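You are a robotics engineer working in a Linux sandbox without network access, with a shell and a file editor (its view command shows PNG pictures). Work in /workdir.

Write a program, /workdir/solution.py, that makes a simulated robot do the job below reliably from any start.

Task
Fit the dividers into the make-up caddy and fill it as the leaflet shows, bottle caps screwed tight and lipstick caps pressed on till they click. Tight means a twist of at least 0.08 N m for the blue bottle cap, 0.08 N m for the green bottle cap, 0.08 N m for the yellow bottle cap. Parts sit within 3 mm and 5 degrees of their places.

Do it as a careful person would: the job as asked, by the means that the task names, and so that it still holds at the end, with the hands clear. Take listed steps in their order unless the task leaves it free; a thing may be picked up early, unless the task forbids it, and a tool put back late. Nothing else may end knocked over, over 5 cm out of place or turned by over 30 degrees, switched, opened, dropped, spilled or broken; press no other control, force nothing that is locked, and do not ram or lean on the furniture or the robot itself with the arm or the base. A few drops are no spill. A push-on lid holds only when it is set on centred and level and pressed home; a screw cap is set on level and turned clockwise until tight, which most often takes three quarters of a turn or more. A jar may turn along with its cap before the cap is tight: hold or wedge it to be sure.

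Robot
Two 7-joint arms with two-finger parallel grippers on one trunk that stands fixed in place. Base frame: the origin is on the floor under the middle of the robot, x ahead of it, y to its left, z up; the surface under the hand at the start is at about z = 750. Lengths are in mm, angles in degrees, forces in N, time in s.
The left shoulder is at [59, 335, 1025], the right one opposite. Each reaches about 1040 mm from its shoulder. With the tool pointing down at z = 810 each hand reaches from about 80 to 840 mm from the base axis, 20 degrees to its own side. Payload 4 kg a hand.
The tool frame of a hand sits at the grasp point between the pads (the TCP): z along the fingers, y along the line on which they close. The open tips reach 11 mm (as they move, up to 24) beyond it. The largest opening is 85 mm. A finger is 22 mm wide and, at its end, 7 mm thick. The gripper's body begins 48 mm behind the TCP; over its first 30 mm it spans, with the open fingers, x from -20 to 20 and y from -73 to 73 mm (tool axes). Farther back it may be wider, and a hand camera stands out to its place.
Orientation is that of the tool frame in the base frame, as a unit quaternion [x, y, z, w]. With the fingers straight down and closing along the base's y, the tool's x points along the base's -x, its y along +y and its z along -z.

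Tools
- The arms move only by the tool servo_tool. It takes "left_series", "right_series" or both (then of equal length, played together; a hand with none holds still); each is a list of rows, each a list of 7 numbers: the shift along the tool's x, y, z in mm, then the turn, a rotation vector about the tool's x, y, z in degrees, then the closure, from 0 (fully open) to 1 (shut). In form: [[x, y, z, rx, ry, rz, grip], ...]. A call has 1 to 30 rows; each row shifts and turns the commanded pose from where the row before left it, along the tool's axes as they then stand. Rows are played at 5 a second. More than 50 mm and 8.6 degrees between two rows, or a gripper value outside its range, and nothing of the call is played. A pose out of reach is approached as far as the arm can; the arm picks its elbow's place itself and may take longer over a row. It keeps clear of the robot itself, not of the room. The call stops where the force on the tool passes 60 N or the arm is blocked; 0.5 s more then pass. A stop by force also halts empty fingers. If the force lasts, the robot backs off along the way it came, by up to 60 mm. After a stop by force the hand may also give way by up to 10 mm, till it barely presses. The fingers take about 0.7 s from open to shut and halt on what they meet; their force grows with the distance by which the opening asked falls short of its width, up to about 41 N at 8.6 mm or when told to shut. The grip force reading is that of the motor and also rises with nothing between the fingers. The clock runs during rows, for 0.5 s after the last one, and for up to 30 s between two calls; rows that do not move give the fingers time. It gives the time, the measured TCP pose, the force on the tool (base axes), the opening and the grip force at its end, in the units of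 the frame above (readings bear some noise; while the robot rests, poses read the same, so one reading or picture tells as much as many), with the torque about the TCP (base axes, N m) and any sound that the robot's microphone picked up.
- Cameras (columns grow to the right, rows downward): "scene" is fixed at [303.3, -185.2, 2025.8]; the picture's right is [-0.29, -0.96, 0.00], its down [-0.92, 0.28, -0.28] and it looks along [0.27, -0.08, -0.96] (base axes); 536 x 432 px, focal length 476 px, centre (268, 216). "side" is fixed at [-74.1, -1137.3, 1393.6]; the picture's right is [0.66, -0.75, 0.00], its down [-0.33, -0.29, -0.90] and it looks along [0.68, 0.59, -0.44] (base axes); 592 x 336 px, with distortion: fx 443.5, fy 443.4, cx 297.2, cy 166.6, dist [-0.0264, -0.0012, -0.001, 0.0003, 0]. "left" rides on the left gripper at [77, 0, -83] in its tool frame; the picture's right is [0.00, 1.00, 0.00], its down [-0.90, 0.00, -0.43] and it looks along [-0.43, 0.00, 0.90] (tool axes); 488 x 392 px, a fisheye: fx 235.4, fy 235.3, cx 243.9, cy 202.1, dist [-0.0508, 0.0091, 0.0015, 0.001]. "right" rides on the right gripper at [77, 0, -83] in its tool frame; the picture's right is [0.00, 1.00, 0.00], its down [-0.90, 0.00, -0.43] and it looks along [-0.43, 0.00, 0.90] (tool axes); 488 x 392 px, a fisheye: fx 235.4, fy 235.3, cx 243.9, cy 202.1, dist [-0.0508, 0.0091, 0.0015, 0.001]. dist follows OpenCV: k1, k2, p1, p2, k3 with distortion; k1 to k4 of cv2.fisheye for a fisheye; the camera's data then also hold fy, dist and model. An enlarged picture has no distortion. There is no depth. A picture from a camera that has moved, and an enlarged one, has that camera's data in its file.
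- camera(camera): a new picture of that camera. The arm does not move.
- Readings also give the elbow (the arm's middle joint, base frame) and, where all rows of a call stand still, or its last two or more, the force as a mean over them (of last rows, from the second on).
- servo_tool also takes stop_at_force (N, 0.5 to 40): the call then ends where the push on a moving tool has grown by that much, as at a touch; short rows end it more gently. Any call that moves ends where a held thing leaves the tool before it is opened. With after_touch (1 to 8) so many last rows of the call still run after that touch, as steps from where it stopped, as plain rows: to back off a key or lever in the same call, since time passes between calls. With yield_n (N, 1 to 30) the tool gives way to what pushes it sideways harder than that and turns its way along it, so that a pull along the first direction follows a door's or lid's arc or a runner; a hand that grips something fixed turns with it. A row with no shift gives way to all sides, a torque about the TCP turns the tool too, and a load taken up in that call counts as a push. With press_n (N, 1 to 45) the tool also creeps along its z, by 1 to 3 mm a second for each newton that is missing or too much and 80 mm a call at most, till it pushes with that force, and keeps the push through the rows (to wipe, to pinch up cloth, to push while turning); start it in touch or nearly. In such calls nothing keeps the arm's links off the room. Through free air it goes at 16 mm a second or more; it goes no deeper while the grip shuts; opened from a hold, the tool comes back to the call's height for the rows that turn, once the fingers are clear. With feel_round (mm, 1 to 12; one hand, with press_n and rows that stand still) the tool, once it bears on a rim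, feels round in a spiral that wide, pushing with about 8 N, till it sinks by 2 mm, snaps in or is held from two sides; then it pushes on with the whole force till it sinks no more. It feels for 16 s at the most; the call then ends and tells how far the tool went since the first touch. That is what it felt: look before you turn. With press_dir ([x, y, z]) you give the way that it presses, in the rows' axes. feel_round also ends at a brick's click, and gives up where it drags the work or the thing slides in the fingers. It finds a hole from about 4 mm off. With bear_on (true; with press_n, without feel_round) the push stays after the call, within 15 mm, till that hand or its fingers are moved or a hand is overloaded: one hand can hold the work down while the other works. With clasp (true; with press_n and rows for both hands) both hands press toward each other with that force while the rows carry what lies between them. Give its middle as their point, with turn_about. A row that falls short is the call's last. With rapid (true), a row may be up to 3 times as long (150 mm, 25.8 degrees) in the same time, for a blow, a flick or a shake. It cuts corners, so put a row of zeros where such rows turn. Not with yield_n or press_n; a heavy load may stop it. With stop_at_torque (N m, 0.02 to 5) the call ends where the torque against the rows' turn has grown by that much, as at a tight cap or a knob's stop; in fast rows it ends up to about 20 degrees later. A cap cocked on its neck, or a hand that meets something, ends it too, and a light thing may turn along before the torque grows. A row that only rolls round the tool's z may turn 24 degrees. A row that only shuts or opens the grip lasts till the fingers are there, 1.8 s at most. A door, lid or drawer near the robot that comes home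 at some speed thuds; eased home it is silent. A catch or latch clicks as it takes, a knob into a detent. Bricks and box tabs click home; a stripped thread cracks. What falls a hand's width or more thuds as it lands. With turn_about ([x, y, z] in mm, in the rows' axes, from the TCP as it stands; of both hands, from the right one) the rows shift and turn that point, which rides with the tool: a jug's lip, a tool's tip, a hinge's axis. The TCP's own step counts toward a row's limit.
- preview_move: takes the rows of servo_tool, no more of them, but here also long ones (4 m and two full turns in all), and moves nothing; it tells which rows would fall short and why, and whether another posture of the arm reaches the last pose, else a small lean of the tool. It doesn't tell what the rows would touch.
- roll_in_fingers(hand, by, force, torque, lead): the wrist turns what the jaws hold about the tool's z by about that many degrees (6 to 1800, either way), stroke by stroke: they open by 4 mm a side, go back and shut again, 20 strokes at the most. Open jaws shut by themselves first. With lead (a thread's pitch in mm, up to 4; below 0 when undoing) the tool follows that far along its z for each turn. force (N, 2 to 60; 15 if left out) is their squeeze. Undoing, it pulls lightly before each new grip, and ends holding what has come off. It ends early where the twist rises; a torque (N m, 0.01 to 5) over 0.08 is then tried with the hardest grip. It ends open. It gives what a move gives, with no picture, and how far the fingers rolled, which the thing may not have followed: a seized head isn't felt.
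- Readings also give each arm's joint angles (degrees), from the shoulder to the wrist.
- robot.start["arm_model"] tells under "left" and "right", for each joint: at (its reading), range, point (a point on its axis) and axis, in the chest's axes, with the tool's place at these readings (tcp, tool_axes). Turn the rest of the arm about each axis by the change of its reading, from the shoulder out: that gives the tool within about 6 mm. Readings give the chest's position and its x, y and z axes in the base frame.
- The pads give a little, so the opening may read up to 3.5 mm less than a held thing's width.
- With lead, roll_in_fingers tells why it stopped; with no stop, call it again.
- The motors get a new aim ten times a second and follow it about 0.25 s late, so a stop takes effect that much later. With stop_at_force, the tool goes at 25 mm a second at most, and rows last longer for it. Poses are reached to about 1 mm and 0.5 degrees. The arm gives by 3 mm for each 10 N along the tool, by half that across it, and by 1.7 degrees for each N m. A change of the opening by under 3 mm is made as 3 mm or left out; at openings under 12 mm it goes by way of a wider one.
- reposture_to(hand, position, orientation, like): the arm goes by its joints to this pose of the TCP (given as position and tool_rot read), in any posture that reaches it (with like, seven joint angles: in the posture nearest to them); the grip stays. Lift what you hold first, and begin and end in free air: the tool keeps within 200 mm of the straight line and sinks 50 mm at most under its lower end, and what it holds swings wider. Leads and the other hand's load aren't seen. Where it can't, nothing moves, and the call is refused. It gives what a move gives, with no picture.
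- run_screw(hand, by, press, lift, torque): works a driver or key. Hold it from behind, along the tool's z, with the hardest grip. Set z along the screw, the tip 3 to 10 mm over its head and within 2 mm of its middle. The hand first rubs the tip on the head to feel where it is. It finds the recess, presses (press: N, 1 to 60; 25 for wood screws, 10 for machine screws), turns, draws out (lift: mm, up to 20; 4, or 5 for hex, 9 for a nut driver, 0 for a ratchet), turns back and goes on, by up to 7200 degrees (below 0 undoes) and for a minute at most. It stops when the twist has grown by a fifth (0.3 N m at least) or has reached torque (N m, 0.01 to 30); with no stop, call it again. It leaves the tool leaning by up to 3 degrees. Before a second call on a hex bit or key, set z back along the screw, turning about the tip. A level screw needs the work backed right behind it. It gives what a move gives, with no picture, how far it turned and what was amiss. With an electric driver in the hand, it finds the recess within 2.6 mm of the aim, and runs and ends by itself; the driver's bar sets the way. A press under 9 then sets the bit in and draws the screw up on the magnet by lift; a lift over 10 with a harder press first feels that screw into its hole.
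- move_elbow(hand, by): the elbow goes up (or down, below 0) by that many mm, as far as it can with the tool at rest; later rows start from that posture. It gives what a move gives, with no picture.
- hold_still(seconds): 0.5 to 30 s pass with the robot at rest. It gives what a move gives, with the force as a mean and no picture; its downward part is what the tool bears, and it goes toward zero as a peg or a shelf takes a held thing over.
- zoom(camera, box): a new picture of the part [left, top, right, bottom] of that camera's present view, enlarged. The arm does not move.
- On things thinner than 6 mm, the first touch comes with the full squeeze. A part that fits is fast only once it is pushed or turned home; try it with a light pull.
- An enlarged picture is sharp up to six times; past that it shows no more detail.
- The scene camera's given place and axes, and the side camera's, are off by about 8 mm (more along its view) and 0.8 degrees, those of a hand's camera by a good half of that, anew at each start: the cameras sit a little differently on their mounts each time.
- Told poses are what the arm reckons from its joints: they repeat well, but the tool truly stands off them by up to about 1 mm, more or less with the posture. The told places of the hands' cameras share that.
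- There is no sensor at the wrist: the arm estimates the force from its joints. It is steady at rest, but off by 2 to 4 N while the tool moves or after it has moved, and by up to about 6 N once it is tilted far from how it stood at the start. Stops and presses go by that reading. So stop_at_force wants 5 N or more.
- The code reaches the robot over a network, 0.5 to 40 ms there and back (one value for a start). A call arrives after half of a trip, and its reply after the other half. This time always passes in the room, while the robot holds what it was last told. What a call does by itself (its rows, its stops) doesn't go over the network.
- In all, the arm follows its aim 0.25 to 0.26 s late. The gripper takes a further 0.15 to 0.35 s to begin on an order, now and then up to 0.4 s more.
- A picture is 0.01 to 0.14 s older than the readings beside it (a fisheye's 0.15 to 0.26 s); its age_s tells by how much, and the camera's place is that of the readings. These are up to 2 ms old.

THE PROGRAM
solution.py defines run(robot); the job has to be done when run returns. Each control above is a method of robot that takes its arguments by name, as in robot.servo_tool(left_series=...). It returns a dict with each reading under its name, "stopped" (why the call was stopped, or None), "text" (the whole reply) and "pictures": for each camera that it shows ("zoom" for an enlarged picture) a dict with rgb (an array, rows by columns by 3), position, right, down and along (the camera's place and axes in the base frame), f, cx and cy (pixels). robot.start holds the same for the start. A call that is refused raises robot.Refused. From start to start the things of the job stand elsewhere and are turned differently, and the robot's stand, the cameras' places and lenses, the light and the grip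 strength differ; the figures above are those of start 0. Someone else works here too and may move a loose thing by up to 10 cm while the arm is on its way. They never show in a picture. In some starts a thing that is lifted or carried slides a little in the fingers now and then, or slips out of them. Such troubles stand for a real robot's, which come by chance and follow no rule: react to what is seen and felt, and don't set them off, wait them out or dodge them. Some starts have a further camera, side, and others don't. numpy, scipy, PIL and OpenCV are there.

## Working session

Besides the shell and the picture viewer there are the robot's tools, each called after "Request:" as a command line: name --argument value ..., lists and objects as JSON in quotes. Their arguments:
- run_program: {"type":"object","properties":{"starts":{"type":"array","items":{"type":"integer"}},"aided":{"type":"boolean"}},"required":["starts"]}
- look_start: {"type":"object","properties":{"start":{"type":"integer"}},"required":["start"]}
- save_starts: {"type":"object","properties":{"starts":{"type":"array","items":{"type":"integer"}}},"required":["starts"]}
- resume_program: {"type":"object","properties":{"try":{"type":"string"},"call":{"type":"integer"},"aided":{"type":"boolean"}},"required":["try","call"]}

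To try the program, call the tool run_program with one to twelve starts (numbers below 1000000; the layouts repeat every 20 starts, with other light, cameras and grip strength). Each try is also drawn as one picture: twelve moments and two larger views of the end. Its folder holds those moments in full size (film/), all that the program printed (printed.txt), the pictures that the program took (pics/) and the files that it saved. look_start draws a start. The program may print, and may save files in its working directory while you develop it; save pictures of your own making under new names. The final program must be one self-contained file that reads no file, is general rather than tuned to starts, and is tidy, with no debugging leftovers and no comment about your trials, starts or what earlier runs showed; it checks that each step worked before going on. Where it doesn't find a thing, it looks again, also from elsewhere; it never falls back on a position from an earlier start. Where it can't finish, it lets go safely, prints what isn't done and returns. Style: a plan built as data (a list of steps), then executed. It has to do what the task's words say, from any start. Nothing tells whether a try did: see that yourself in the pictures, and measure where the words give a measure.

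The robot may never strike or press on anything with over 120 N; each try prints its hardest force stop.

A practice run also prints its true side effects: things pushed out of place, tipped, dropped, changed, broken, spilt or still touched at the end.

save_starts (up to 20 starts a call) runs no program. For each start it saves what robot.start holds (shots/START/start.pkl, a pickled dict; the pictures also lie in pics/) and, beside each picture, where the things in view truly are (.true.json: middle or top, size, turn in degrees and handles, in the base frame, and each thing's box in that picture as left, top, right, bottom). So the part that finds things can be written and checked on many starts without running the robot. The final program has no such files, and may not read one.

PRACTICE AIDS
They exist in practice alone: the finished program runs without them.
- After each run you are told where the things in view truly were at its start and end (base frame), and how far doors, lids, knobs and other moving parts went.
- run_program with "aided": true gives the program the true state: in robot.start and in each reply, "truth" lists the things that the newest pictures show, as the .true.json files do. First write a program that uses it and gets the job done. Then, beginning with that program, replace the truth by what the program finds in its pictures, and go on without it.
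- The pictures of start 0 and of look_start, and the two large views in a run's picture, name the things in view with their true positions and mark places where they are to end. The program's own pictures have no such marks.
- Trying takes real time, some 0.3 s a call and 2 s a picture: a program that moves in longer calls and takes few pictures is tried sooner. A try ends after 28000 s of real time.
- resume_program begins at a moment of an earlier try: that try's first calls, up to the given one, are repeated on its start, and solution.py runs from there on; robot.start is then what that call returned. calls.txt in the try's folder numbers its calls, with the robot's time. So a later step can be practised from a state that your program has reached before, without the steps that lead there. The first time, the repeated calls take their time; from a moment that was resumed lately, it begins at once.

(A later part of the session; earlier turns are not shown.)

```bash
cd /workdir && sed -n 1,330p src/f_job.py
```

```text
# ------------------------------------------------------------------ the plan

FLOOR = 8.0  # the caddy's floor above its foot
BOTTLES = {"blue": -44, "green": 0, "yellow": 44}  # places along the caddy
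LIPSTICKS = {"red": -44, "orange": 0, "purple": 44}
THINGS = {"caddy": ("caddy", "cream"), "rack": ("rack", "wood"), "long divider": ("long divider", "pink"),
          "first short divider": ("short divider", "pink"), "second short divider": ("short divider", "pink"),
          **{f"{c} {kind}": (kind, c) for c in BOTTLES for kind in ("bottle", "bottle cap")},
          **{f"{c} {kind}": (kind, c) for c in LIPSTICKS for kind in ("lipstick", "lipstick cap")}}

# What is done, with which part, to which other thing, and the part's place in that thing's frame.
Step = namedtuple("Step", "action part base place")
PLAN = [
    Step("calibrate_cameras", "the cameras", None, None),
    Step("take_stock", "the desk", None, None),
    Step("set_out", "caddy", None, None),
    Step("slot_in", "long divider", "caddy", shift(0, -5, FLOOR)),
    Step("slot_in", "first short divider", "caddy", shift(-22, 0, FLOOR) @ turn(z=90)),
    Step("slot_in", "second short divider", "caddy", shift(22, 0, FLOOR) @ turn(z=90)),
    *[Step("stand_in", f"{c} bottle", "caddy", shift(x, 17, FLOOR)) for c, x in BOTTLES.items()],
    *[Step("screw_on", f"{c} bottle cap", f"{c} bottle", shift(z=66)) for c in BOTTLES],
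    *[Step("stand_in", f"{c} lipstick", "caddy", shift(x, -22, FLOOR)) for c, x in LIPSTICKS.items()],
    *[Step("press_on", f"{c} lipstick cap", f"{c} lipstick", shift(z=42)) for c in LIPSTICKS],
    Step("look_over", "all parts", "caddy", None)]
TRIES = 8  # for each step

WORK_X = 365.0  # the free strip of desk in front of the mat, where both arms reach straight down
LEANS = (0, 8, -8, 16, -16)
TIGHT = 0.08  # the twist that a bottle cap has to bear
SURPLUS = 0.4  # how much more than that it has to bear in sum over its last strokes, for the reading is noisy


def alike(thing, pose):
    """The poses in which a thing is as good as in this one."""
    turns = {"caddy": (0, 180), "long divider": (0, 180), "short divider": (0,),
             "bottle": SQUARE_ON, "closed bottle": SQUARE_ON}.get(thing.kind, ANY_WAY)
    return [pose @ turn(z=yaw) for yaw in turns]


def nearest_alike(thing, pose):
    """Of those poses, the one that is nearest to how the thing stands."""
    if "lipstick" in thing.kind:
        return pose @ turn(z=heading((inverse(pose) @ thing.pose)[:, 0]))
    return min(alike(thing, pose), key=lambda other: np.linalg.norm(rotation_vector(inverse(other) @ thing.pose)))


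def upright(thing, height):
    return shift(*thing.centre[:2], height) @ turn(z=heading(thing.pose[:, 0]))


def misfit(thing, pose):
    """How far a thing is from a pose, as a share of the 3 mm and 5 degrees that are allowed."""
    pose = nearest_alike(thing, pose)
    return max(np.linalg.norm(carry(pose, thing.middle) - thing.centre) / 3,
               np.linalg.norm(rotation_vector(inverse(pose) @ thing.pose)) / 5)


# ------------------------------------------------------------------ knowing where things are

class Lookout:
    """What is known of the things on the desk, and the ways of finding out."""

    def __init__(self, robot):
        self.arms = [Arm(robot, "left"), Arm(robot, "right")]
        self.things = {name: Thing(*what) for name, what in THINGS.items()}
        self.caddy = self.things["caddy"]
        self.mat, self.out, self.searches = None, set(self.arms), 0

    def use(self, arm):
        """Make room for this arm by parking the other."""
        for other in self.out - {arm}:
            other.travel(tool_pose((370, 340 * other.side, 930), 130 * other.side))
        self.out = {arm} - {None}
        return arm

    def park(self):
        self.use(None)

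    def holder(self, thing):
        return next((arm for arm in self.arms if arm.held is thing), None)

    def others(self, thing=None):
        return [t for t in self.things.values() if t.pose is not None and t is not thing and not self.holder(t)]

    def bodies_near(self, thing):
        return [t.body() for t in self.others(thing) if np.linalg.norm(t.centre - thing.centre) < 130]

    def set_pose(self, thing, pose):
        """Record a thing's pose; what stands in or on it goes along."""
        thing.pose = pose
        if thing.base:
            thing.place = inverse(thing.base.pose) @ pose
        for other in self.things.values():
            if other.base is thing:
                self.set_pose(other, pose @ other.place)

    def calibrate_cameras(self, *_):
        for arm in self.arms:
            self.use(arm).grip(Arm.SPAN)
            for x, y in ((350, 100), (330, 160), (370, 60)):
                arm.travel(tool_pose((x, y * arm.side, 830), 90 * arm.side, 33))
                match, arm.white = calibrate(arm.picture((124, 192, 364, 382)))
                arm.mount = match.pose
                if match.score > 0.8:
                    break
            else:
                raise Fault(f"the {arm.name} camera cannot be calibrated")

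    def wide_view(self, arm, tool):
        self.use(arm).travel(tool)
        if not arm.held:
            arm.grip(Arm.SPAN)
        return arm.look()

    def survey(self, views):
        """Wide views of the whole mat, from in front and from above; from elsewhere each time."""
        aside = 40 * np.sin(2 * self.searches)
        self.searches += 1
        views = views + [self.wide_view(arm, tool_pose((480, y * arm.side - 20 + aside, 960), 30 * arm.side, -20))
                         for arm in self.arms[::-1] for y in (230, 60)]
        mat = self.mat or Survey(views).mat
        if mat is None:
            raise Fault("the mat is not to be seen")
        views += [self.wide_view(arm, tool_pose((*carry(mat.pose, (-30, y * arm.side + aside, 0))[:2], 960), 180, 15))
                  for arm in self.arms for y in (80, 260)]
        return Survey(views, self.mat)

    def find(self, thing, survey, least, thorough):
        """Look for a thing in a survey; one that is not seen there keeps its pose."""
        shapes = [thing] + [Thing("full rack", "wood")] * (thing.kind == "rack")
        likely = [] if thing.pose is None else [shift(z=min(MAT_Z + 2 - thing.lowest(thing.pose), 0)) @ thing.pose]
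        match = best_of(survey.find(shape, self.others(thing), likely, thorough) for shape in shapes)
        if match.score < least:
            return False
        earlier, thing.pose, thing.checked = thing.pose, match.pose, False
        if thing is self.caddy and earlier is not None and earlier[:3, 0] @ thing.pose[:3, 0] < 0:
            thing.pose = thing.pose @ turn(z=180)
        self.settle(thing)
        return True

    def find_all(self, views=(), wanted=None):
        survey = self.survey(list(views))
        self.mat = self.arms[0].mat = self.arms[1].mat = survey.mat
        for thing in self.things.values():
            if not (thing.base or self.holder(thing) or self.find(thing, survey, 0.35, thing is wanted)):
                thing.pose = thing.pose if thing is self.caddy else None

    def find_again(self, thing, everywhere):
        """Look for a thing and its neighbours round where it was last, and then, if need be, everywhere."""
        if thing.pose is None:
            return self.find_all(wanted=thing)
        spot = np.r_[thing.centre[:2], MAT_Z]
        views = [self.wide_view(*self.vantage(spot, spot + 70 * level(angle) + 200 * UP))
                 for angle in 50 * self.searches + np.array([60, 180, 300])]
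        self.searches += 1
        survey = Survey(views, self.mat)
        for other in self.others(thing):
            if not other.base and other.size[0] < 130 and np.linalg.norm(other.centre - spot) < 120:
                self.find(other, survey, 0.6, False)
        if everywhere or not self.find(thing, survey, 0.5, True):
            self.find_all(views, thing)

    def settle(self, thing, tilt=13):
        """Take a thing that stands well on the mat or well off it to be exactly upright."""
        foot = thing.pose[:3, 3]
        height = MAT_Z + 6 if "divider" in thing.kind else self.mat.support(foot)
        level_ground = thing.size[0] > 50 or abs(self.mat.margin(foot)) > 0.7 * thing.size[0]
        thing.steady = thing.tilt < tilt and level_ground and abs(foot[2] - height) < 5
        self.set_pose(thing, upright(thing, height) if thing.steady else thing.pose)

    def measure(self, thing, views, spread=SLIDING, reaches=(6, 3, 1.5, 1)):
        """Fit a resting thing afresh; less of it has to show where it stands in the caddy."""
        match = fit(resting(thing, spread=spread), views, self.bodies_near(thing), reaches)
        if match.score < (0.35 if thing.base else 0.55):
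            thing.refuted.append(thing.pose)
            raise Fault(f"the {thing} is not where it was", thing)
        self.set_pose(thing, match.pose)

    def vantage(self, point, eye):
        """The arm and pose that best bring a camera to eye, looking at the point."""
        options = []
        for arm, yaw, lean in itertools.product(self.arms, range(0, 360, 20), range(-15, 50, 15)):
            tool = tool_pose((0, 0, 0), yaw, lean)
            tool = shift(*eye - carry(tool, CAMERA_MOUNT[:3, 3])) @ tool
            tool = arm.raised(tool, arm.opening, arm.held and (arm.held, arm.hold))
            for back in (0, 80, 160):
                nearer = shift(*back * unit((arm.shoulder - eye) * (1, 1, 0))) @ tool
                aside = angle_between(carry(inverse(nearer @ CAMERA_MOUNT), point), np.array([0, -0.25, 1]))
                change = np.linalg.norm(rotation_vector(inverse(arm.pose) @ tool))
                cost = arm.strain(nearer) + (aside / 18) ** 2 + change / 60 + 2 * (arm not in self.out) + back / 10
                options.append((cost, arm, nearer))
        cost, arm, tool = min(options, key=lambda option: option[0])
        if cost == np.inf:
            raise Fault("no camera can be brought there")
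        return arm, tool

    def close_up(self, thing, offset, *also):
        """A close-up of a thing, and maybe of others with it, from that offset."""
        arm, tool = self.vantage(thing.centre, thing.centre + offset)
        self.use(arm).travel(tool)
        return arm.look(np.vstack([carry(t.pose, t.corners) for t in (thing, *also)]))

    def examine(self, thing):
        """Measure a thing that may lie or lean from two sides, and see which way round it is."""
        if not thing.steady:
            across = heading(thing.centre) + 90
            views = [self.close_up(thing, 70 * level(across + angle) + 160 * UP) for angle in (20, 160)]
            self.measure(thing, views, (6, 6, 4, 10, 10, 10))
            self.settle(thing, 5)
        if "cap" in thing.kind or "divider" in thing.kind:
            self.orient(thing)
        thing.checked = True

    def orient(self, thing):
        """Find out which way round a caddy, a divider or a cap is, by facing its marks."""
        facing = thing.pose[:3, 1 if "divider" in thing.kind else 2]
        facing = facing * (1, 1, 0) * np.sign(facing @ ((WORK_X, 0, 2000) - thing.centre))
        views = []
        for ahead, aside in ((140, 15), (120, -45), (-140, 45)):
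            views.append(self.close_up(thing, ahead * facing + aside * thing.pose[:3, 0] + 165 * UP))
            self.measure(thing, views[::-1])
            pose = right_way_round(thing, views, self.bodies_near(thing))
            if pose is not None:
                return self.set_pose(thing, pose)
        raise Fault(f"cannot tell which way round the {thing} is", thing)

    def inspect(self, *parts):
        """Measure the caddy and a part or a row of parts in it, from above both of its ends."""
        row = parts[0].place[1, 3]
        views = [self.close_up(self.caddy, self.caddy.pose[:3, :3] @ (x, row, 185), *parts) for x in (-40, 40)]
        self.measure_caddy(views)
        for part in parts:
            self.measure_part(part, views)

    def measure_caddy(self, views):
        """The caddy may have been pushed round by the work."""
        last = self.caddy.pose
        starts = [last] + [shift(*part.centre) @ turn(z=angle) @ shift(*-part.centre) @ last
                           for part in self.others() if part.kind == "closed bottle" for angle in (-8, -16, -24)]
        best = Match(last, 0)
        for start in starts:
            if best.score < 0.75:
                self.set_pose(self.caddy, start)
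                best = best_of([best, fit(resting(self.caddy), views, self.bodies_near(self.caddy))])
        self.set_pose(self.caddy, best.pose if best.score > 0.55 else last)
        if best.score <= 0.55:
            raise Fault("the caddy is not where it was", self.caddy)

    def measure_part(self, part, views):
        spread = (3, 3, 2, 1.5, 1.5, 5) if "divider" in part.kind else SLIDING
        self.set_pose(part, upright(part, self.caddy.pose[2, 3] + FLOOR))
        turns = (0, -20) if part.kind == "closed bottle" else (0,)
        match = best_of(fit(resting(part, part.pose @ turn(z=angle), spread), views, self.bodies_near(part))
                        for angle in turns)
        if match.score < 0.45:
            part.base = None
            raise Fault(f"the {part} is not in its place", part)
        self.set_pose(part, match.pose)


# ------------------------------------------------------------------ taking and putting

class Handler(Lookout):
    """The ways of moving things."""

    def plan(self, thing, grips, leans, goals, liking=lambda arm, tool: 0, arms=None):
        obstacles = np.vstack([carry(other.pose, other.skin) for other in self.others(thing)])
        return choose_transfer(arms or self.arms, thing, grips.get(thing.kind, []), leans, goals, obstacles, self.mat,
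                               lambda arm, tool: liking(arm, tool) + 0.7 * (arm not in self.out))

    def take(self, thing, transfer, lift=25):
        if transfer is None:
            raise Fault(f"there is no way to take the {thing}", thing)
        self.lay_aside()
        arm, opening = self.use(transfer.arm), transfer.width + 2 * FINGER_GAP
        arm.grip(opening)
        tool = thing.pose @ transfer.grasp
        tips = carry(tool, [(x, y, fingertip(opening)) for x in (-11, 11) for y in (-opening / 2, opening / 2)])
        between_pads = UP - tool[:3, 1] * tool[2, 1]
        height = carry(thing.pose, thing.skin)[:, 2].max() + 10 - tips[:, 2].min()
        back = shift(*between_pads / between_pads[2] * np.clip(height, 25, 90))
        arm.travel(back @ tool)
        self.measure(thing, [arm.look(carry(thing.pose, thing.corners))])
        arm.move(back @ thing.pose @ transfer.grasp)
        self.pinch(thing, transfer)
        arm.move(shift(z=lift) @ arm.pose, 8)
        return arm

    @staticmethod
    def pinch(thing, transfer):
        """Bring the open fingers round a thing and shut them on it; back out if it is not there."""
        arm, start, tool = transfer.arm, transfer.arm.pose, thing.pose @ transfer.grasp
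        arm.feel(tool, 5, 10)
        if np.linalg.norm(arm.pose[:3, 3] - tool[:3, 3]) < 3.5:
            arm.grip(transfer.width - 9)
        if abs(arm.opening - transfer.width) > 3:
            arm.grip(transfer.width + 2 * FINGER_GAP)
            arm.move(start, 10)
            raise Fault(f"the {thing} is not between the fingers", thing)
        hold, planned = inverse(arm.pose) @ thing.pose, inverse(transfer.grasp)
        arm.hold = shift(hold[0, 3] - planned[0, 3], 0, hold[2, 3] - planned[2, 3]) @ planned
        arm.held, arm.width = thing, transfer.width
        thing.base, thing.refuted, thing.steady, thing.checked = None, [], False, False

    def check_load(self, arm):
        """Measure how the load lies in the fingers. Returns whether it had shifted."""
        thing = arm.held
        view = arm.look(carry(thing.pose, np.vstack([thing.corners, thing.corners - 8 * UP])), at_load=True)
        arm.keep_hold()
        pads, expected = arm.pose @ shift(z=fingertip(arm.opening) - PAD_INSET), arm.pose @ arm.hold
        others = self.bodies_near(thing)
        match = fit(Guess(thing, expected, pads, (0.7, 0.3, 0.7, 0.4, 0.7, 0.4)), [view], others, (3, 1.5, 1, 0.7))
        if match.score < 0.85:
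            slid = best_of(fit(Guess(thing, shift(z=-drop) @ pads @ turn(y=angle) @ inverse(pads) @ expected, pads,
                                     (3, 0.3, 3, 0.4, 5, 0.4)), [view], others, (5, 3, 1.5, 0.7))
                           for drop in (0, 6, 12) for angle in (0, -10, 10, -20, 20))
            match = slid if slid.score > match.score + 0.15 else match
        if match.score < 0.4:
            raise Fault(f"the {thing} has shifted in the fingers", thing)
        arm.hold, thing.pose = inverse(arm.pose) @ match.pose, match.pose
        return np.linalg.norm(carry(match.pose, thing.corners) - carry(expected, thing.corners), axis=1).max() > 2

    def release(self, arm, base=None):
        thing = arm.held
        arm.let_go(arm.opening + 2 * FINGER_GAP)
        thing.base = base
        self.set_pose(thing, thing.pose)
        arm.rise()
```

```bash
cd /workdir && sed -n 330,620p src/f_job.py
```

```text
        arm.rise()

    def put_down(self, arm, goal):
        thing = arm.held
        arm.travel(shift(z=18) @ goal @ inverse(arm.hold))
        self.check_load(arm)
        arm.move(shift(z=6) @ goal @ inverse(arm.hold))
        arm.feel(shift(z=-4) @ goal @ inverse(arm.hold), 1.5, 6)
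        self.release(arm)
        thing.pose = goal
        self.settle(thing)
        thing.checked = thing.steady

    def lay_aside(self):
        """Let go of whatever is held on the free desk, however it may lie in the fingers."""
        for arm in self.arms:
            if arm.held:
                spot = min(self.free_spots(arm.held), key=lambda spot: np.linalg.norm(spot[:3, 3] - arm.shoulder))
                tool = tool_pose(spot[:3, 3] + 20 * UP, 130 * arm.side)
                self.use(arm).travel(arm.raised(tool, arm.opening, (arm.held, arm.hold)))
                arm.feel(tool, 3, 7)
                self.release(arm)

    def free_spots(self, thing):
        spots = [np.array([WORK_X, y, DESK_Z]) for y in (170, -170, 230, -230)]
        return [shift(*spot) for spot in spots if all(
            other.distance(carry(inverse(other.pose), [spot + 10 * UP]))[0] > 50 for other in self.others(thing))][:2]

    def bring_near(self, thing):
        """Put a thing on the free desk: standing if that can be done in one go, or else lying."""
        if "divider" in thing.kind:
            choices = [[turn(x=angle) for angle in angles] for angles in ((-90, 90), (-135, -45, 45, 135))]
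        else:
            choices = [[np.eye(4)], [turn(y=90) @ turn(z=yaw) for yaw in MOVING_GRIPS[thing.kind][0].yaws]]
        for attitudes in choices:
            goals = [spot @ turn(z=yaw) @ thing.rested(attitude, 0)
                     for spot in self.free_spots(thing) for attitude in attitudes for yaw in range(0, 360, 30)]
            transfer = self.plan(thing, MOVING_GRIPS, range(-160, 161, 10), goals,
                                 liking=lambda arm, tool: 3 * (tool[1, 3] * arm.side < 0))
            if transfer:
                break
        self.put_down(self.take(thing, transfer), transfer.goal)

    def hand_over(self, divider, first, goals):
        """Pick a flat divider up by its edges and pass it to the other hand, which takes it by its faces."""
        giver = self.take(divider, first)
        giver.travel(first.goal @ inverse(giver.hold))
        self.check_load(giver)
        second = self.plan(divider, WORKING_GRIPS, [0], goals, arms=[arm for arm in self.arms if arm is not giver])
        if second is None:
            raise Fault(f"the {divider} cannot be passed on", divider)
        self.out.add(second.arm)
        second.arm.grip(second.width + 2 * FINGER_GAP)
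        second.arm.travel(divider.pose @ second.grasp @ shift(z=-60))
        self.pinch(divider, second)
        giver.let_go(first.width + 2 * FINGER_GAP)
        giver.move(giver.pose @ shift(z=-60), 15)
        return second

    def fetch(self, part, goals, leans, **options):
        """Have a part in a hand, held so that it can be put at one of the goals. Returns that transfer."""
        meetings = [shift(430, y, 890) @ turn(x=lean) @ turn(z=yaw) @ shift(*-part.middle)
                    for y in (-140, 140) for lean in (-45, 45) for yaw in (0, 180)]
        for _ in range(4):
            if not part.checked:
                self.examine(part)
            if transfer := self.plan(part, WORKING_GRIPS, leans, goals, **options):
                self.take(part, transfer)
                return transfer
            if transfer := self.plan(part, PASSING_GRIPS, range(-30, 31, 10), meetings,
                                     liking=lambda arm, tool: 0 if tool[1, 2] * arm.side < 0 else np.inf):
                return self.hand_over(part, transfer, goals)
            self.bring_near(part)
        raise Fault(f"there is no good grip on the {part}", part)

    def line_up(self, part, base, place, leans, rise, **options):
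        """Hold a part straight above its place. Returns the arm and the tool's pose at that place."""
        if part.pose is None:
            raise Fault(f"the {part} is not to be seen", part)
        if not self.holder(part):
            transfer = self.fetch(part, alike(part, base.pose @ place), leans, **options)
            transfer.arm.aim = inverse(base.pose) @ transfer.goal
        arm = self.holder(part)

        def tool():
            return base.pose @ arm.aim @ inverse(arm.hold)

        for _ in range(3):
            self.use(arm).travel(arm.raised(shift(*tool()[:2, 0] * -55) @ tool(), arm.opening, (part, arm.hold)))
            self.check_load(arm)
            first = arm.look(carry(base.pose, base.corners))
            self.measure(base, [first])
            arm.travel(shift(z=rise) @ tool())
            if not self.check_load(arm):
                self.measure(base, [arm.look(carry(base.pose, base.corners)), first], reaches=(3, 1.5, 1))
                arm.move(shift(z=rise - 4) @ tool(), within=0.8)
                return arm, tool()
        raise Fault(f"the {part} keeps shifting in the fingers")

    def lower(self, arm, goal):
        """Lower the load till it touches. Returns how far above the goal it has stopped."""
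        if not arm.feel(shift(z=6) @ goal, 3, 10):
            arm.feel(shift(z=-4) @ goal, 1.5, 7)
        return arm.pose[2, 3] - goal[2, 3]


# ------------------------------------------------------------------ the steps

class Job(Handler):
    """The steps of the plan, each of which raises a Fault unless it has worked."""

    def __init__(self, robot):
        super().__init__(robot)
        self.done = set()  # the parts whose steps are done

    def name(self, thing):
        return next(name for name, other in self.things.items() if other is thing)

    def take_stock(self, *_):
        """Find all things; one that is not seen now is looked for again when its turn comes."""
        self.find_all()

    def set_out(self, caddy, *_):
        """Bring the caddy to where both hands can work in it, and see which way round it is."""
        if caddy.pose is None:
            raise Fault("the caddy is not to be seen", caddy)
        goals = alike(caddy, shift(WORK_X, 0, DESK_Z) @ turn(z=90))
        if self.holder(caddy):
            self.put_down(self.holder(caddy), nearest_alike(caddy, goals[0]))
        elif not caddy.steady or misfit(caddy, goals[0]) > 5:
            transfer = self.plan(caddy, WORKING_GRIPS, LEANS + (24, -24), goals)
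            self.put_down(self.take(caddy, transfer), transfer.goal)
        self.orient(caddy)

    def slot_in(self, divider, caddy, place):
        if divider.pose is None:
            divider.pose = caddy.pose @ place  # unseen elsewhere, it can only be there
        if self.holder(divider) or misfit(divider, caddy.pose @ place) > 1:
            arm, goal = self.line_up(divider, caddy, place, LEANS, 44)
            if self.lower(arm, goal) > 2:
                arm.press(14, feel_round=3)
                if self.lower(arm, goal) > 10:
                    raise Fault(f"the {divider} does not go in")
            self.release(arm, caddy)
        divider.base, divider.place = caddy, inverse(caddy.pose) @ divider.pose
        self.inspect(divider)
        if misfit(divider, caddy.pose @ place) > 0.8:
            raise Fault(f"the {divider} is not home")

    def stand_in(self, part, caddy, place):
        if part.pose is None:
            part.pose = caddy.pose @ place  # unseen elsewhere, it can only be there
        if self.holder(part) or part.tilt > 6 or misfit(part, caddy.pose @ place) > 6:
            arm, goal = self.line_up(part, caddy, place, LEANS[:3], 46)
            if self.lower(arm, goal) > 10:
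                raise Fault(f"the {part} does not go in")
            self.release(arm, caddy)
        part.base, part.place = caddy, inverse(caddy.pose) @ part.pose
        for allowed in (0.55, 0.6, 0.7, 0.8):
            self.inspect(part)
            if misfit(part, caddy.pose @ place) < allowed:
                return
            self.nudge(part, nearest_alike(part, caddy.pose @ place))
        raise Fault(f"the {part} does not stay in its place")

    def nudge(self, part, goal):
        arm = self.take(part, self.plan(part, WORKING_GRIPS, LEANS[:3], [goal]), 2)
        arm.move(shift(z=4) @ goal @ inverse(arm.hold), within=0.8)
        arm.feel(shift(z=-3) @ goal @ inverse(arm.hold), 1.5, 6)
        self.release(arm, self.caddy)

    def close(self, base, cap):
        """From now on the two are one thing, which has to be set right in its cell again."""
        self.done = (self.done | {self.name(cap)}) - {self.name(base)}
        del self.things[self.name(cap)]
        base.become("closed " + base.kind)

    def set_on(self, cap, base, place, rise, **options):
        """Have a cap in the hand and resting on its base. Returns the arm and the tool's pose at the place."""
        if cap.base:
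            arm = self.take(cap, self.plan(cap, WORKING_GRIPS, [0], [cap.pose], **options), 0)
            return arm, shift(z=(base.pose @ place)[2, 3] - cap.pose[2, 3]) @ arm.pose
        arm, goal = self.line_up(cap, base, place, [0], rise, **options)
        arm.clicked = False
        if self.lower(arm, goal) > 5:
            arm.press(10, feel_round=3)
        if arm.pose[2, 3] - goal[2, 3] > 5:
            raise Fault(f"the {cap} does not go on")
        return arm, goal

    def screw_on(self, cap, bottle, place):
        arm, _ = self.set_on(cap, bottle, place, 20, liking=lambda arm, tool: (150 - arm.twist(tool)) / 60)
        arm.let_go(arm.opening + 8)
        cap.base = bottle
        self.set_pose(cap, cap.pose)
        spot = carry(cap.pose, WORKING_GRIPS[cap.kind][0].spot) + UP * (fingertip(26) - PAD_INSET - 2)
        surplus = 0
        for _ in range(20):
            tool = tool_pose(spot, yaw_and_lean(arm.pose)[0])
            if arm.twist(tool) < (-115 if surplus > 0.1 else -55):
                arm.travel(tool_pose(spot, heading(spot - arm.shoulder) + 180 + 150))
            else:
                arm.move(tool)
            surplus = max(surplus + self.tighten(arm, min(100, 160 + arm.twist(arm.pose))) - TIGHT, 0)
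            if surplus > SURPLUS:
                self.close(bottle, cap)
                return arm.rise()
        raise Fault(f"the {cap} does not get tight")

    @staticmethod
    def tighten(arm, angle):
        """Turn a cap by one stroke, pressing the caddy down. Returns the twist that it bears at the end,
        which is what the reading drops by as the fingers open."""
        arm.grip(0)
        if arm.roll(angle, 8, press_n=12, stop_at_torque=0.25):
            arm.press(12)
            arm.roll(10, 5, press_n=12)
        loaded = arm.torque
        arm.grip(arm.opening + 8)
        free = arm.torque
        arm.steps([shift(z=-6)])
        return loaded - (free + arm.torque) / 2

    def press_on(self, cap, lipstick, place):
        arm, _ = self.set_on(cap, lipstick, place, 40)
        for force in (12, 20, 28):
            if not arm.clicked:
                arm.press(force)
        if not arm.clicked:
            raise Fault(f"the {cap} does not click")
        arm.let_go(arm.opening + 2 * FINGER_GAP)
        self.close(lipstick, cap)
        arm.rise()

    def look_over(self, _, caddy, *__):
        """Make sure that the later work has left all bottles and lipsticks in their places."""
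        steps = [step for step in PLAN if step.action == "stand_in"]
        for row in (steps[:3], steps[3:]):
            self.inspect(*(self.things[step.part] for step in row))
        astray = {step.part for step in steps if misfit(self.things[step.part], caddy.pose @ step.place) > 0.8}
        if astray:
            self.done -= astray
            raise Fault("out of place: " + ", ".join(astray))

    def perform(self, step):
        getattr(self, step.action)(self.things.get(step.part), self.things.get(step.base), step.place)
        self.done.add(step.part)

    def recover(self, step, faults):
        """Get the hands clear after the last of a step's faults, and find what has gone missing."""
        for arm in self.out:
            arm.wait()
            arm.keep_hold()
            arm.rise()
        thing, repeats = getattr(faults[-1], "missing", None), sum(str(f) == str(faults[-1]) for f in faults[:-1])
        if (thing and self.holder(thing)) or (thing is None and repeats):
            self.lay_aside()
        if thing is None:
            return
        if thing is not self.caddy:
            self.done.discard(self.name(thing))
        if thing.base and self.name(thing) != step.part:
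            thing = self.caddy
        thing.base = None
        self.find_again(thing, everywhere=repeats > 1)


def run(robot):
    job, faults, stuck = Job(robot), {step.part: [] for step in PLAN}, False
    step = PLAN[0]
    while (left := [other for other in PLAN if other.part not in job.done]) and len(faults[step.part]) < TRIES:
        step = step if stuck else left[0]
        try:
            if stuck:
                job.recover(step, faults[step.part])
            else:
                job.perform(step)
            stuck = False
        except (Fault, robot.Refused) as fault:
            print(f"{step.part}: {fault}")
            faults[step.part].append(fault)
            stuck = True
    for ending in (job.lay_aside, job.park):
        try:
            ending()
        except (Fault, robot.Refused) as fault:
            print(fault)
    print("Not done: " + ", ".join(step.part for step in left) if left else "The caddy is filled.")
```

```bash
cd /workdir && cat tail.py drop.py mkr.py mk.sh sm.sh lg.py show.py ed.py
```

```text
# ==== development logging
import pickle, time, traceback
np.set_printoptions(precision=1, suppress=True, linewidth=200)
LOG, FITS, JOBS, TRUTH, NCALL = [], [], [], {}, [0]
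def log(*a): LOG.append(f"[{NCALL[0]}] " + " ".join(str(round(float(x), 2)) if isinstance(x, (float, np.floating)) else str(x) for x in a))
def tname(t): return {'caddy':'cream make-up caddy','bottle':t.colour+' lotion bottle','closed bottle':t.colour+' lotion bottle','closed lipstick':t.colour+' lipstick','long divider':'long pink divider','short divider':'short pink divider'}.get(t.kind,str(t))
class Spy:
    def __init__(s, r): s.r, s.start, s.Refused = r, r.start, r.Refused
    def __getattr__(s, name):
        def call(**kw):
            o = getattr(s.r, name)(**kw); NCALL[0] += 1
            if 'truth' in o: TRUTH['now'] = o['truth'] + [x for x in TRUTH.get('now', []) if x['name'] not in {y['name'] for y in o['truth']}]
            if name in ('servo_tool', 'roll_in_fingers', 'reposture_to'):
                h = kw.get('hand') or [k for k in kw if k.endswith('series')][0][:-7]
                opt = {k: v for k, v in kw.items() if not k.endswith('series')}
                extra = [l for l in o['text'].split('\n') if not l.startswith(('left_', 'right_', 'time', 'chest')) and 'joints allow' not in l]
                extra = [l.replace('; the commanded pose now lies on the row\'s line, as far along as the tool got', '').replace('the force on the tool changed by as much as was asked', 'touch') for l in extra]
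                log('  ', h[0], len(kw.get(h + '_series', [])), opt or '', 't', o['time'], np.array(o[h + '_position']), 'F', np.array(o[h + '_ft_force']), 'Mz', o[h + '_moment'][2], 'w', o[h + '_grip_width'], o[h + '_grasp_force'], 'j7', o[h + '_joint angles'][6], 'E', np.round(o[h + '_elbow']), ' | '.join(extra)[:260])
            return o
        return call
_fit = fit
def fit(g, views, others=(), reaches=(6, 3, 1.5, 1), **kw):
    out = m = _fit(g, views, others, reaches, **kw)
    if not views[0].wide and g.thing.kind != 'fingers':
        t = g.thing; c = carry(m.pose, {'closed bottle': (0, 0, 36.5), 'closed lipstick': (0, 0, 35.5)}.get(t.kind, t.middle)); d = inverse(g.frame) @ m.pose @ inverse(g.pose) @ g.frame
        tt = [x for x in TRUTH.get('now', []) if x['name'] == tname(t)]
        x = min(tt, key=lambda x: np.linalg.norm(c - x['centre'])) if tt else None
        log('fit', len(FITS), t, 'views', len(views), 'score', m.score, 'moved', d[:3, 3], rotation_vector(d), 'at', c, *(('err', c - x['centre'], 'yaw', wrap(heading(m.pose[:, 0]) - x['yaw'], 90) if 'cap' not in t.kind and 'lip' not in t.kind else '', 'tilt', angle_between(m.pose[:3, 2], UP), x['tilt']) if x else ()))
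        FITS.append(dict(kind=t.kind, colour=t.colour, guess=g[1:], pose=m.pose, score=m.score, views=[keepv(v) for v in views], others=list(others), reaches=reaches, truth=x))
    return out
VIEWS, FINDS, MARKS = {}, [], []
keepv = lambda v: VIEWS.setdefault(id(v), (v, (dict(v.lens), v.pose, v.white, v.hands)))[1]
def truth_of(t, c):
    tt = [x for x in TRUTH.get('now', []) if x['name'] == tname(t)]
    return min(tt, key=lambda x: np.linalg.norm(c - x['centre'])) if tt else None
_find = Survey.find
def sfind(s, thing, known, likely=(), thorough=False):
    m = _find(s, thing, known, likely, thorough)
    if thorough or m.score < 0.5:
        c = carry(m.pose, thing.middle) if m.pose is not None else np.zeros(3); x = truth_of(thing, c)
        log('found', len(FINDS), thing, 'score', m.score, 'at', c, 'tilt', m.pose is not None and angle_between(m.pose[:3, 2], UP), 'true', x and (x['centre'], x['tilt']))
        FINDS.append(dict(views=[keepv(v) for v in s.views], mat=s.mat.__dict__, kind=thing.kind, colour=thing.colour, likely=likely, refuted=list(thing.refuted), pose=m.pose, score=m.score, truth=x,
                          known=[(o.kind, o.colour, o.pose, o.base is thing and o.place) for o in known]))
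    return m
Survey.find = sfind
_rwr = right_way_round
def right_way_round(thing, views, others):
    p = _rwr(thing, views, others); x = truth_of(thing, thing.centre)
    poses = [thing.pose] + [thing.pose @ turn(z=180)] * (thing.kind in ("caddy", "short divider"))
    poses += [pose @ thing.flipped() for pose in poses if thing.kind != "caddy"]
    log('marks', len(MARKS), thing, [round(float(mark_contrast(thing, q, views, others)), 3) for q in poses], 'tilt', p is not None and angle_between(p[:3, 2], UP), 'true', x and x['tilt'])
    MARKS.append(dict(kind=thing.kind, colour=thing.colour, pose=thing.pose, views=[keepv(v) for v in views], others=list(others), truth=x, score=0))
    return p
_vi = View.__init__
def vi(s, picture, pose, white, hands=()): _vi(s, picture, pose, white, hands); s.white = white
View.__init__ = vi
def trace(cls, name):
    f = getattr(cls, name)
    if name == 'tighten':
        def h(*a): o = f(*a); log('twist', o); return o
        return setattr(cls, name, staticmethod(h))
    def g(s, *a, **k):
        log(name, *[x for x in a if isinstance(x, (Thing, str))], 'cpu', round(time.process_time()))
        o = f(s, *a, **k)
        if name == 'plan': log('  plan ->', o and (o.arm.name, 'lean', round(angle_between((a[0].pose @ o.grasp)[:3, 2], -UP)), 'twist', round(o.arm.twist(a[0].pose @ o.grasp)), round(o.arm.twist(o.goal @ o.grasp))))
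        return o
    setattr(cls, name, g)
for n in TRACE if 'TRACE' in dir() else 'calibrate_cameras find_all find_again plan take put_down bring_near orient examine nudge inspect tighten hand_over'.split(): trace(Job, n)
_run = run
_ji = Job.__init__
RESTORE = []
def ji(s, robot):
    _ji(s, robot); JOBS.append(s)
    if RESTORE: restore(s, RESTORE[0]); s.done |= {'the cameras', 'the desk'}
Job.__init__ = ji
def tr(*keys): log('truth', [(t['name'][:4] + t['name'][-4:], t['centre'], t['yaw'], t['tilt']) for t in TRUTH['now'] if any(k in t['name'] for k in keys)])
def plain(o):
    if isinstance(o, Solid): return dict(o.__dict__)
    if isinstance(o, (list, tuple)): return [plain(x) for x in o]
    return o
CKPT = {}
def snapshot(job):
    name = {id(t): n for n, t in job.things.items()}
    return pickle.dumps(dict(call=NCALL[0], start=START[0], done=job.done,
        things={n: {k: (name.get(id(v)) if k == 'base' else v) for k, v in t.__dict__.items() if k not in ('solids', 'skin')} for n, t in job.things.items()},
        arms=[{k: (name.get(id(v)) if k == 'held' else v) for k, v in a.__dict__.items() if k in ('mount', 'white', 'closure', 'held', 'hold', 'width', 'aim')} for a in job.arms],
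        out=[a.name for a in job.out], mat=job.mat.__dict__))
def restore(job, d):
    job.things = {n: job.things[n] for n in d['things']}
    for n, t in d['things'].items():
        job.things[n].__dict__.update(t); job.things[n].become(t['kind']); job.things[n].base = job.things.get(t['base'])
    for a, x in zip(job.arms, d['arms']): a.__dict__.update(x); a.held = job.things.get(x['held'])
    job.out = {a for a in job.arms if a.name in d['out']}
    job.done = d['done'] if 'done' in d else {s.part for s in PLAN[:[s.part for s in PLAN].index(RESUME[0])]}
    job.mat = Mat.__new__(Mat); job.mat.__dict__.update(d['mat'])
    for a in job.arms: a.mat = job.mat
START = []
_perform, _recover = Job.perform, Job.recover
def perform(s, step):
    key = step.part
    while key in CKPT: key += '+'
    if s.mat: CKPT[key] = snapshot(s)
    log('STEP', key)
    if step.part == globals().get('UNTIL'): raise SystemExit
    try: _perform(s, step)
    except Exception as f: log('FAULT', f); raise
Job.perform = perform
def recover(s, *a):
    try: _recover(s, *a)
    except Exception as f: log('FAULT in recover', f); raise
Job.recover = recover
def run(robot):
    global PLAN
    spy = Spy(robot)
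    if 'RESUME' in globals():
        import base64, zlib
        d = pickle.loads(zlib.decompress(base64.b64decode(RESUME[1]))); NCALL[0] = d['call']
        spy.start = {**robot.start, **d['start']}
        RESTORE.append(d)
    st = spy.start
    START.append({'chest axes': st['chest axes'], 'chest position': st['chest position'], 'arm_model': st['arm_model'],
                  'pictures': {h: {**st['pictures'][h], 'rgb': np.zeros(st['pictures'][h]['rgb'].shape[:2] + (0,))} for h in ('left', 'right')}})
    if 'ONLY' in globals(): PLAN = [s for s in PLAN if s.part in ONLY + ['the cameras', 'the desk']]
    try: _run(spy)
    except SystemExit: pass
    except Exception: print(traceback.format_exc()[-700:]); log(traceback.format_exc())
    finally:
        if JOBS and JOBS[0].mat: CKPT['end'] = snapshot(JOBS[0])
        open('log.txt', 'w').write('\n'.join(LOG))
        for f in FITS + MARKS + FINDS: f['others'] = plain(f.get('others', [])); f['views'] = [(v[0], v[1], v[2], plain(v[3])) for v in f['views']]
        pickle.dump(FITS, open('fits.pkl', 'wb'))
        pickle.dump(MARKS, open('marks.pkl', 'wb')); pickle.dump(FINDS, open('finds.pkl', 'wb'))
        pickle.dump(CKPT, open('ckpt.pkl', 'wb'))

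# ==== practice: let each part go once, shortly after it is lifted
RNG = np.random.default_rng(globals().get('SEED', 0))
DROPPED = set()
_follow = Arm.follow
def follow(s, poses, within=2.5):
    t = s.held
    if t is not None and id(t) not in DROPPED and len(poses) > 9 and any(k in str(t) for k in DROPS):
        DROPPED.add(id(t))
        k = int(RNG.integers(1, min(len(poses) - 3, 11)))
        poses = poses[:k + 4]
        steps = [inverse(a) @ b for a, b in zip([s.pose] + poses, poses)]
        rows = [[*st[:3, 3].tolist(), *rotation_vector(st).tolist(), s.closure if i < k - 1 else 1 - (s.width + 3) / s.SPAN] for i, st in enumerate(steps)]
        s.note(s.robot.servo_tool(**{s.name + '_series': rows}))
        log('DROP', t, 'row', k)
        s.play([s.pose])
        s.keep_hold()
    return _follow(s, poses, within)
Arm.follow = follow
"""mkr.py [RUN 'part'] [-u 'until part'] [-x extra.py]: dev build, resuming at a step"""
import sys,pickle,glob,base64,zlib,subprocess
a=sys.argv[1:];extra=''
def opt(k):
    if k in a:
        i=a.index(k);v=a[i+1];del a[i:i+2];return v
u,x,o,at=opt('-u'),opt('-x'),opt('-o'),opt('-at')
if u: extra+=f'\nUNTIL = {u!r}\n'
if o: extra+=f'\nONLY = {o.split(",")!r}\n'
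if a:
    d=glob.glob(f'runs/{a[0]}*/ckpt.pkl')[0];b=pickle.load(open(d,'rb'))[at or a[1]]
    extra+=f'\nRESUME = ({a[1]!r}, {base64.b64encode(zlib.compress(b)).decode()!r})\n'
    print(d.split('/')[1],'call',pickle.loads(b)['call'])
if x: extra+=open(x).read()
subprocess.run(['./mk.sh','tail.py']);open('solution.py','a').write(extra)
#!/bin/bash
# mk.sh [dev tail]: build main.py from src/, and solution.py from it
cd /workdir && cat src/[a-z]_*.py > main.py && cat main.py $1 > solution.py
#!/bin/bash
# summary of runs
for d in /workdir/runs/$1*; do echo "== $(basename $d)"; grep 'STEP\|FAULT\|twist\|Error\|nudge\|heard\|bring_near\|find_a\|hand_over\|leant\|found' $d/log.txt | grep -v 'plan ->' | sed 's/.*heard: \([a-z]*\).*/<\1>/; s/.*\(the [a-z]* [a-z]* leant\).*up to \([0-9]*\).*/!!!\1 \2/; s/\[[0-9]*\] twist /~/; s/ cpu [0-9]*//; s/\[[0-9]*\] nudge.*/nudge/; s/STEP //; s/ bottle/B/g; s/ lipstick/L/g; s/ divider/D/g; s/\[[0-9]*\] \(find_a[a-z]*\|bring_near\|hand_over\).*/\1/; s/\[[0-9]*\] found \([0-9]*\) .* score \([0-9.]*\) at \(.*\) true (\(.*\))/{\1 \2 \3 | \4}/; s/\.0\b//g; s/FAULT the/FAULT/' | cut -c1-150 | tr '\n' ' ' | sed 's/\(~-\?0\(\.0[0-9]\)\? \)\{2,\}/~.. /g'; echo; done
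import re,sys,glob
L=open(glob.glob(f'runs/{sys.argv[1]}*/log.txt')[0]).read().split('\n')
for l in L:
    if 'truth' in l: print('  ',re.sub(r"[\[\]()',]|\.0|blue|crea",'',l.split('truth')[1]))
    else: print(re.sub(r"\{.*\}| t [\d.]+ ",'',l)[:int(sys.argv[2]) if len(sys.argv)>2 else 200])
"""show.py run i j k ...: overlay of logged fits"""
import sys,pickle,glob
from draw import *
def unplain(b):
    out=[]
    for solids,pose in b:
        ss=[]
        for d in solids: s=Solid.__new__(Solid);s.axes=[0,1,2];s.__dict__.update(d);ss.append(s)
        out.append((ss,pose))
    return out
def load(run):
    F=pickle.load(open(glob.glob(f'runs/{run}*/fits.pkl')[0],'rb'))
    for f in F:
        f['views']=[View(v[0],v[1],v[2],unplain(v[3])) for v in f['views']];f['others']=unplain(f['others']);f['thing']=Thing(f['kind'],f['colour'])
    return F
if __name__=='__main__':
    F=load(sys.argv[1]);ims=[]
    for a in sys.argv[2:]:
        i,_,k=a.partition('.');f=F[int(i)];im=overlay(f['views'][int(k or 0)],[f['thing']],[f['pose']],others=f['others'])
        cv2.putText(im,f"{a} {f['score']:.2f}",(4,16),0,.5,(255,255,0));ims.append(im)
    sheet(ims,cols=min(4,len(ims)) if len(ims)!=6 else 3,scale=.85)
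"""tiny editing helper"""
class F:
    def __init__(s,p): s.p='/workdir/'+p; s.s=open(s.p).read()
    def rep(s,a,b):
        assert s.s.count(a)==1,(s.s.count(a),a); s.s=s.s.replace(a,b); return s
    def cut(s,a,b,new):
        i=s.s.index(a); j=s.s.index(b,i) if b else len(s.s); s.s=s.s[:i]+new+s.s[j:]; return s
    def __enter__(s): return s
    def __exit__(s,e,*a):
        if e is None: open(s.p,'w').write(s.s)
```

View /workdir/start0/pics/000_scene.png

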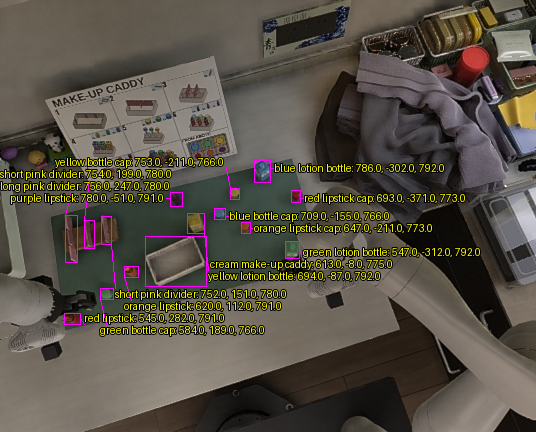

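```bash
cd /workdir && ls runs | tail -12; ls runs/026_start5; ./sm.sh 026 | cut -c1-3000; cat draw.py
```

```text
019_start0
020_start0
021_start0
022_start0
023_start0
024_start1
024_start2
024_start3
024_start4
025_start2
026_start5
026_start6
calls.txt
ckpt.pkl
film
film.png
finds.pkl
fits.pkl
log.txt
marks.pkl
pics
printed.txt
solution.py
== 026_start5
[0] the cameras [8] the desk find_all {0 0.38 [ 529.8 -488.2  774.2] tilt 8.32 | [531, -488, 773], 0} [34] caddy [53] longD <thud> [69] FAULT pink longD has slipped from the fingers find_again {1 0.97 [576.2 100.4 758.2] tilt 91.54 | [576, 101, 758], 90} [81] longD+ hand_over [128] first shortD <thud> [142] FAULT pink shortD has slipped from the fingers find_again {2 0.5 [687.3  50.6 788.2] tilt 3.64 | [650, 50, 784], 18} [154] first shortD+ [164] FAULT pink shortD is not where it was find_again {3 0.62 [649.9  52.2 780. ] tilt 23.05 | [650, 50, 784], 18} [176] first shortD++ [214] second shortD [228] FAULT pink shortD has slipped from the fingers find_again {4 0.96 [579.3  87.8 773.6] tilt 0.47 | [579, 87, 774], 180} [240] second shortD+ bring_near [274] FAULT pink shortD is not where it was find_again {5 0.97 [369.4 165.8 752.3] tilt 95.05 | [370, 166, 752], 90} [286] second shortD++ hand_over [299] FAULT pink shortD is not where it was find_again {6 0.97 [355.1 261.1 751.8] tilt 87.72 | [356, 261, 752], 90} [311] second shortD+++ hand_over [330] FAULT pink shortD is not between the fingers find_again {7 0.97 [350.8 263.3 752.3] tilt 92.92 | [352, 264, 752], 90} [342] second shortD++++ hand_over [361] FAULT pink shortD is not between the fingers find_again {8 0.96 [354.1 262.  751.7] tilt 92.96 | [355, 262, 752], 90} [373] second shortD+++++ hand_over [392] FAULT pink shortD is not between the fingers find_again find_all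 {9 0.38 [956.8 -48.6 772.5] tilt 0 | [365, 0, 769], 0} [432] found 10 wood full rack score 0.42 at [700.1 105.5 776.4] tilt 0.3 true None {11 0.98 [351.1 264.3 752.4] tilt 92.83 | [352, 264, 752], 90} {12 0.29 [ 530.7 -486.2  774.4] tilt 12.17 | [531, -488, 773], 0} [432] second shortD++++++ hand_over [452] FAULT pink shortD is not between the fingers find_again find_all [491] found 13 wood full rack score 0.41 at [699.8 105.7 777.3] tilt 0.72 true None {14 0.97 [348.5 266.1 752.1] tilt 89.88 | [349, 266, 752], 90} {15 0.45 [ 531.7 -489.   772.8] tilt 5.3 | [531, -488, 773], 0} [491] second shortD+++++++ hand_over [511] FAULT pink shortD is not between the fingers 
== 026_start6
[0] the cameras [8] the desk find_all [34] caddy [52] longD <thud> [68] FAULT pink longD has slipped from the fingers find_again {0 0.29 [539.3 208.7 793.1] tilt 7.66 | [538, 208, 791], 0} {1 0.96 [622.  297.4 766.5] tilt 88.6 | [621, 298, 766], 86} [80] longD+ hand_over [130] first shortD [142] FAULT pink shortD has slipped from the fingers find_again {2 0.96 [712.6 284.4 780.5] tilt 0.29 | [712, 285, 780], 0} [154] first shortD+ [167] FAULT pink shortD has slipped from the fingers find_again {3 0.63 [388.2  35.8 800.2] tilt 105.82 | [675, 254, 774], 0} [179] first shortD++ [185] FAULT pink shortD is not where it was find_again {4 0.42 [330.6 -22.9 773.4] tilt 16.46 | [675, 254, 774], 0} find_all [224] found 5 wood full rack score 0.42 at [713.  332.8 777.5] tilt 0.26 true None {6 0.63 [929.8 430.4 767.9] tilt 99.73 | [712, 334, 780], 0} [224] first shortD+++ [232] FAULT pink shortD is not where it was find_again {7 0 [711.2 285.  780. ] tilt 0 | [675, 254, 774], 0} find_all {8 0.15 [ 957.9 -597.1  778.1] tilt 0 | [363, 1, 769], 0} [270] found 9 wood full rack score 0.48 at [712.9 333.2 776.9]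 tilt 0.24 true None {10 0.55 [862.4 -54.9 776.6] tilt 32.34 | [675, 254, 774], 0} [270] first shortD++++ [276] FAULT pink shortD is not where it was find_again {11 0.31 [782.9 -76.9 777.3] tilt 104.03 | [772, -81, 792], 0} find_all {12 0.49 [411.8   1.3 777.9] tilt 0 | [363, 1, 769], 0} [313] found 13 wood full rack score 0.42 at [712.7 332.7 777.1] tilt 0.9 true None {14 0.95 [675.6 253.5 774.2] tilt 0.41 | [675, 254, 774], 0} [313] first shortD+++++ [335] FAULT cream caddy is not where it was find_again {15 0.95 [362.9   0.3 770.5] tilt 0 | [363, 1, 769], 0} [346] first shortD++++++ [365] second shortD [377] FAULT pink shortD has slipped from the fingers find_again {16 0.63 [700.1 326.5 765.8] tilt 55.88 | [695, 314, 790], 0} [389] second shortD+ [395] FAULT pink shortD is not where it was find_again {17 0.48 [696.5 316.1 784.7] tilt 20.49 | [695, 314, 790], 0} find_all {18 0.26 [939.4 252.1 776.9] tilt 0 | [363, 1, 769], 0} [433] found 19 wood full rack score 0.46 at [712.5 333.4 778.7] tilt 0.44 true None {20 0.56 [862.4 -54.8 777. ] tilt 32.7 | [695, 314, 790], 0} [433] second shortD++ [439] FAULT pink shortD is not where it was find_again {21 0.45 [867.6 300.3 774.5] tilt 29.69 | [695, 314, 790], 0} find_all {22 0.32 [412.5   0.8 776.7] tilt 0 | [363, 1, 769], 0} [476] found 23 wood full rack score 0.36 at [713.  332.7 776.7] tilt 0.53 true None {24 0.93 [696.6 313.9 789.5] tilt 2.1 | [695, 314, 790], 0} [476] second shortD+++ [513] blueB 
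from main import *
from dev import sheet
def overlay(view,things,poses=None,scale=1,gain=150,others=(),crop=None):
    im=np.clip(view.rgb*gain,0,255).astype(np.uint8)
    im=cv2.resize(im,None,fx=scale,fy=scale,interpolation=cv2.INTER_CUBIC)
    poses=poses or [t.pose for t in things]
    placed=[t.body(p) for t,p in zip(things,poses)]+list(others)
    for t,p in zip(things,poses):
        for s in t.solids:
            P,N=visible_outline(view,s,p,placed)
            if len(P)<3: continue
            g=view.edges(P,N,1,s.colour,t.labelled(carry(inverse(p),P)));ok=abs(g)<.4+.6*view.grain(P)
            for u,o in zip(view.pixels(P)*scale,ok): cv2.circle(im,(int(u[0]*16-8),int(u[1]*16-8)),14,(0,255,255) if o else (255,0,255),-1,cv2.LINE_AA,4)
    if crop is not None:
        u=view.pixels(crop[0][None])[0]*scale;r=crop[1]
        im=cv2.getRectSubPix(im,(2*r,2*r),(float(u[0]),float(u[1])))
    return im
```

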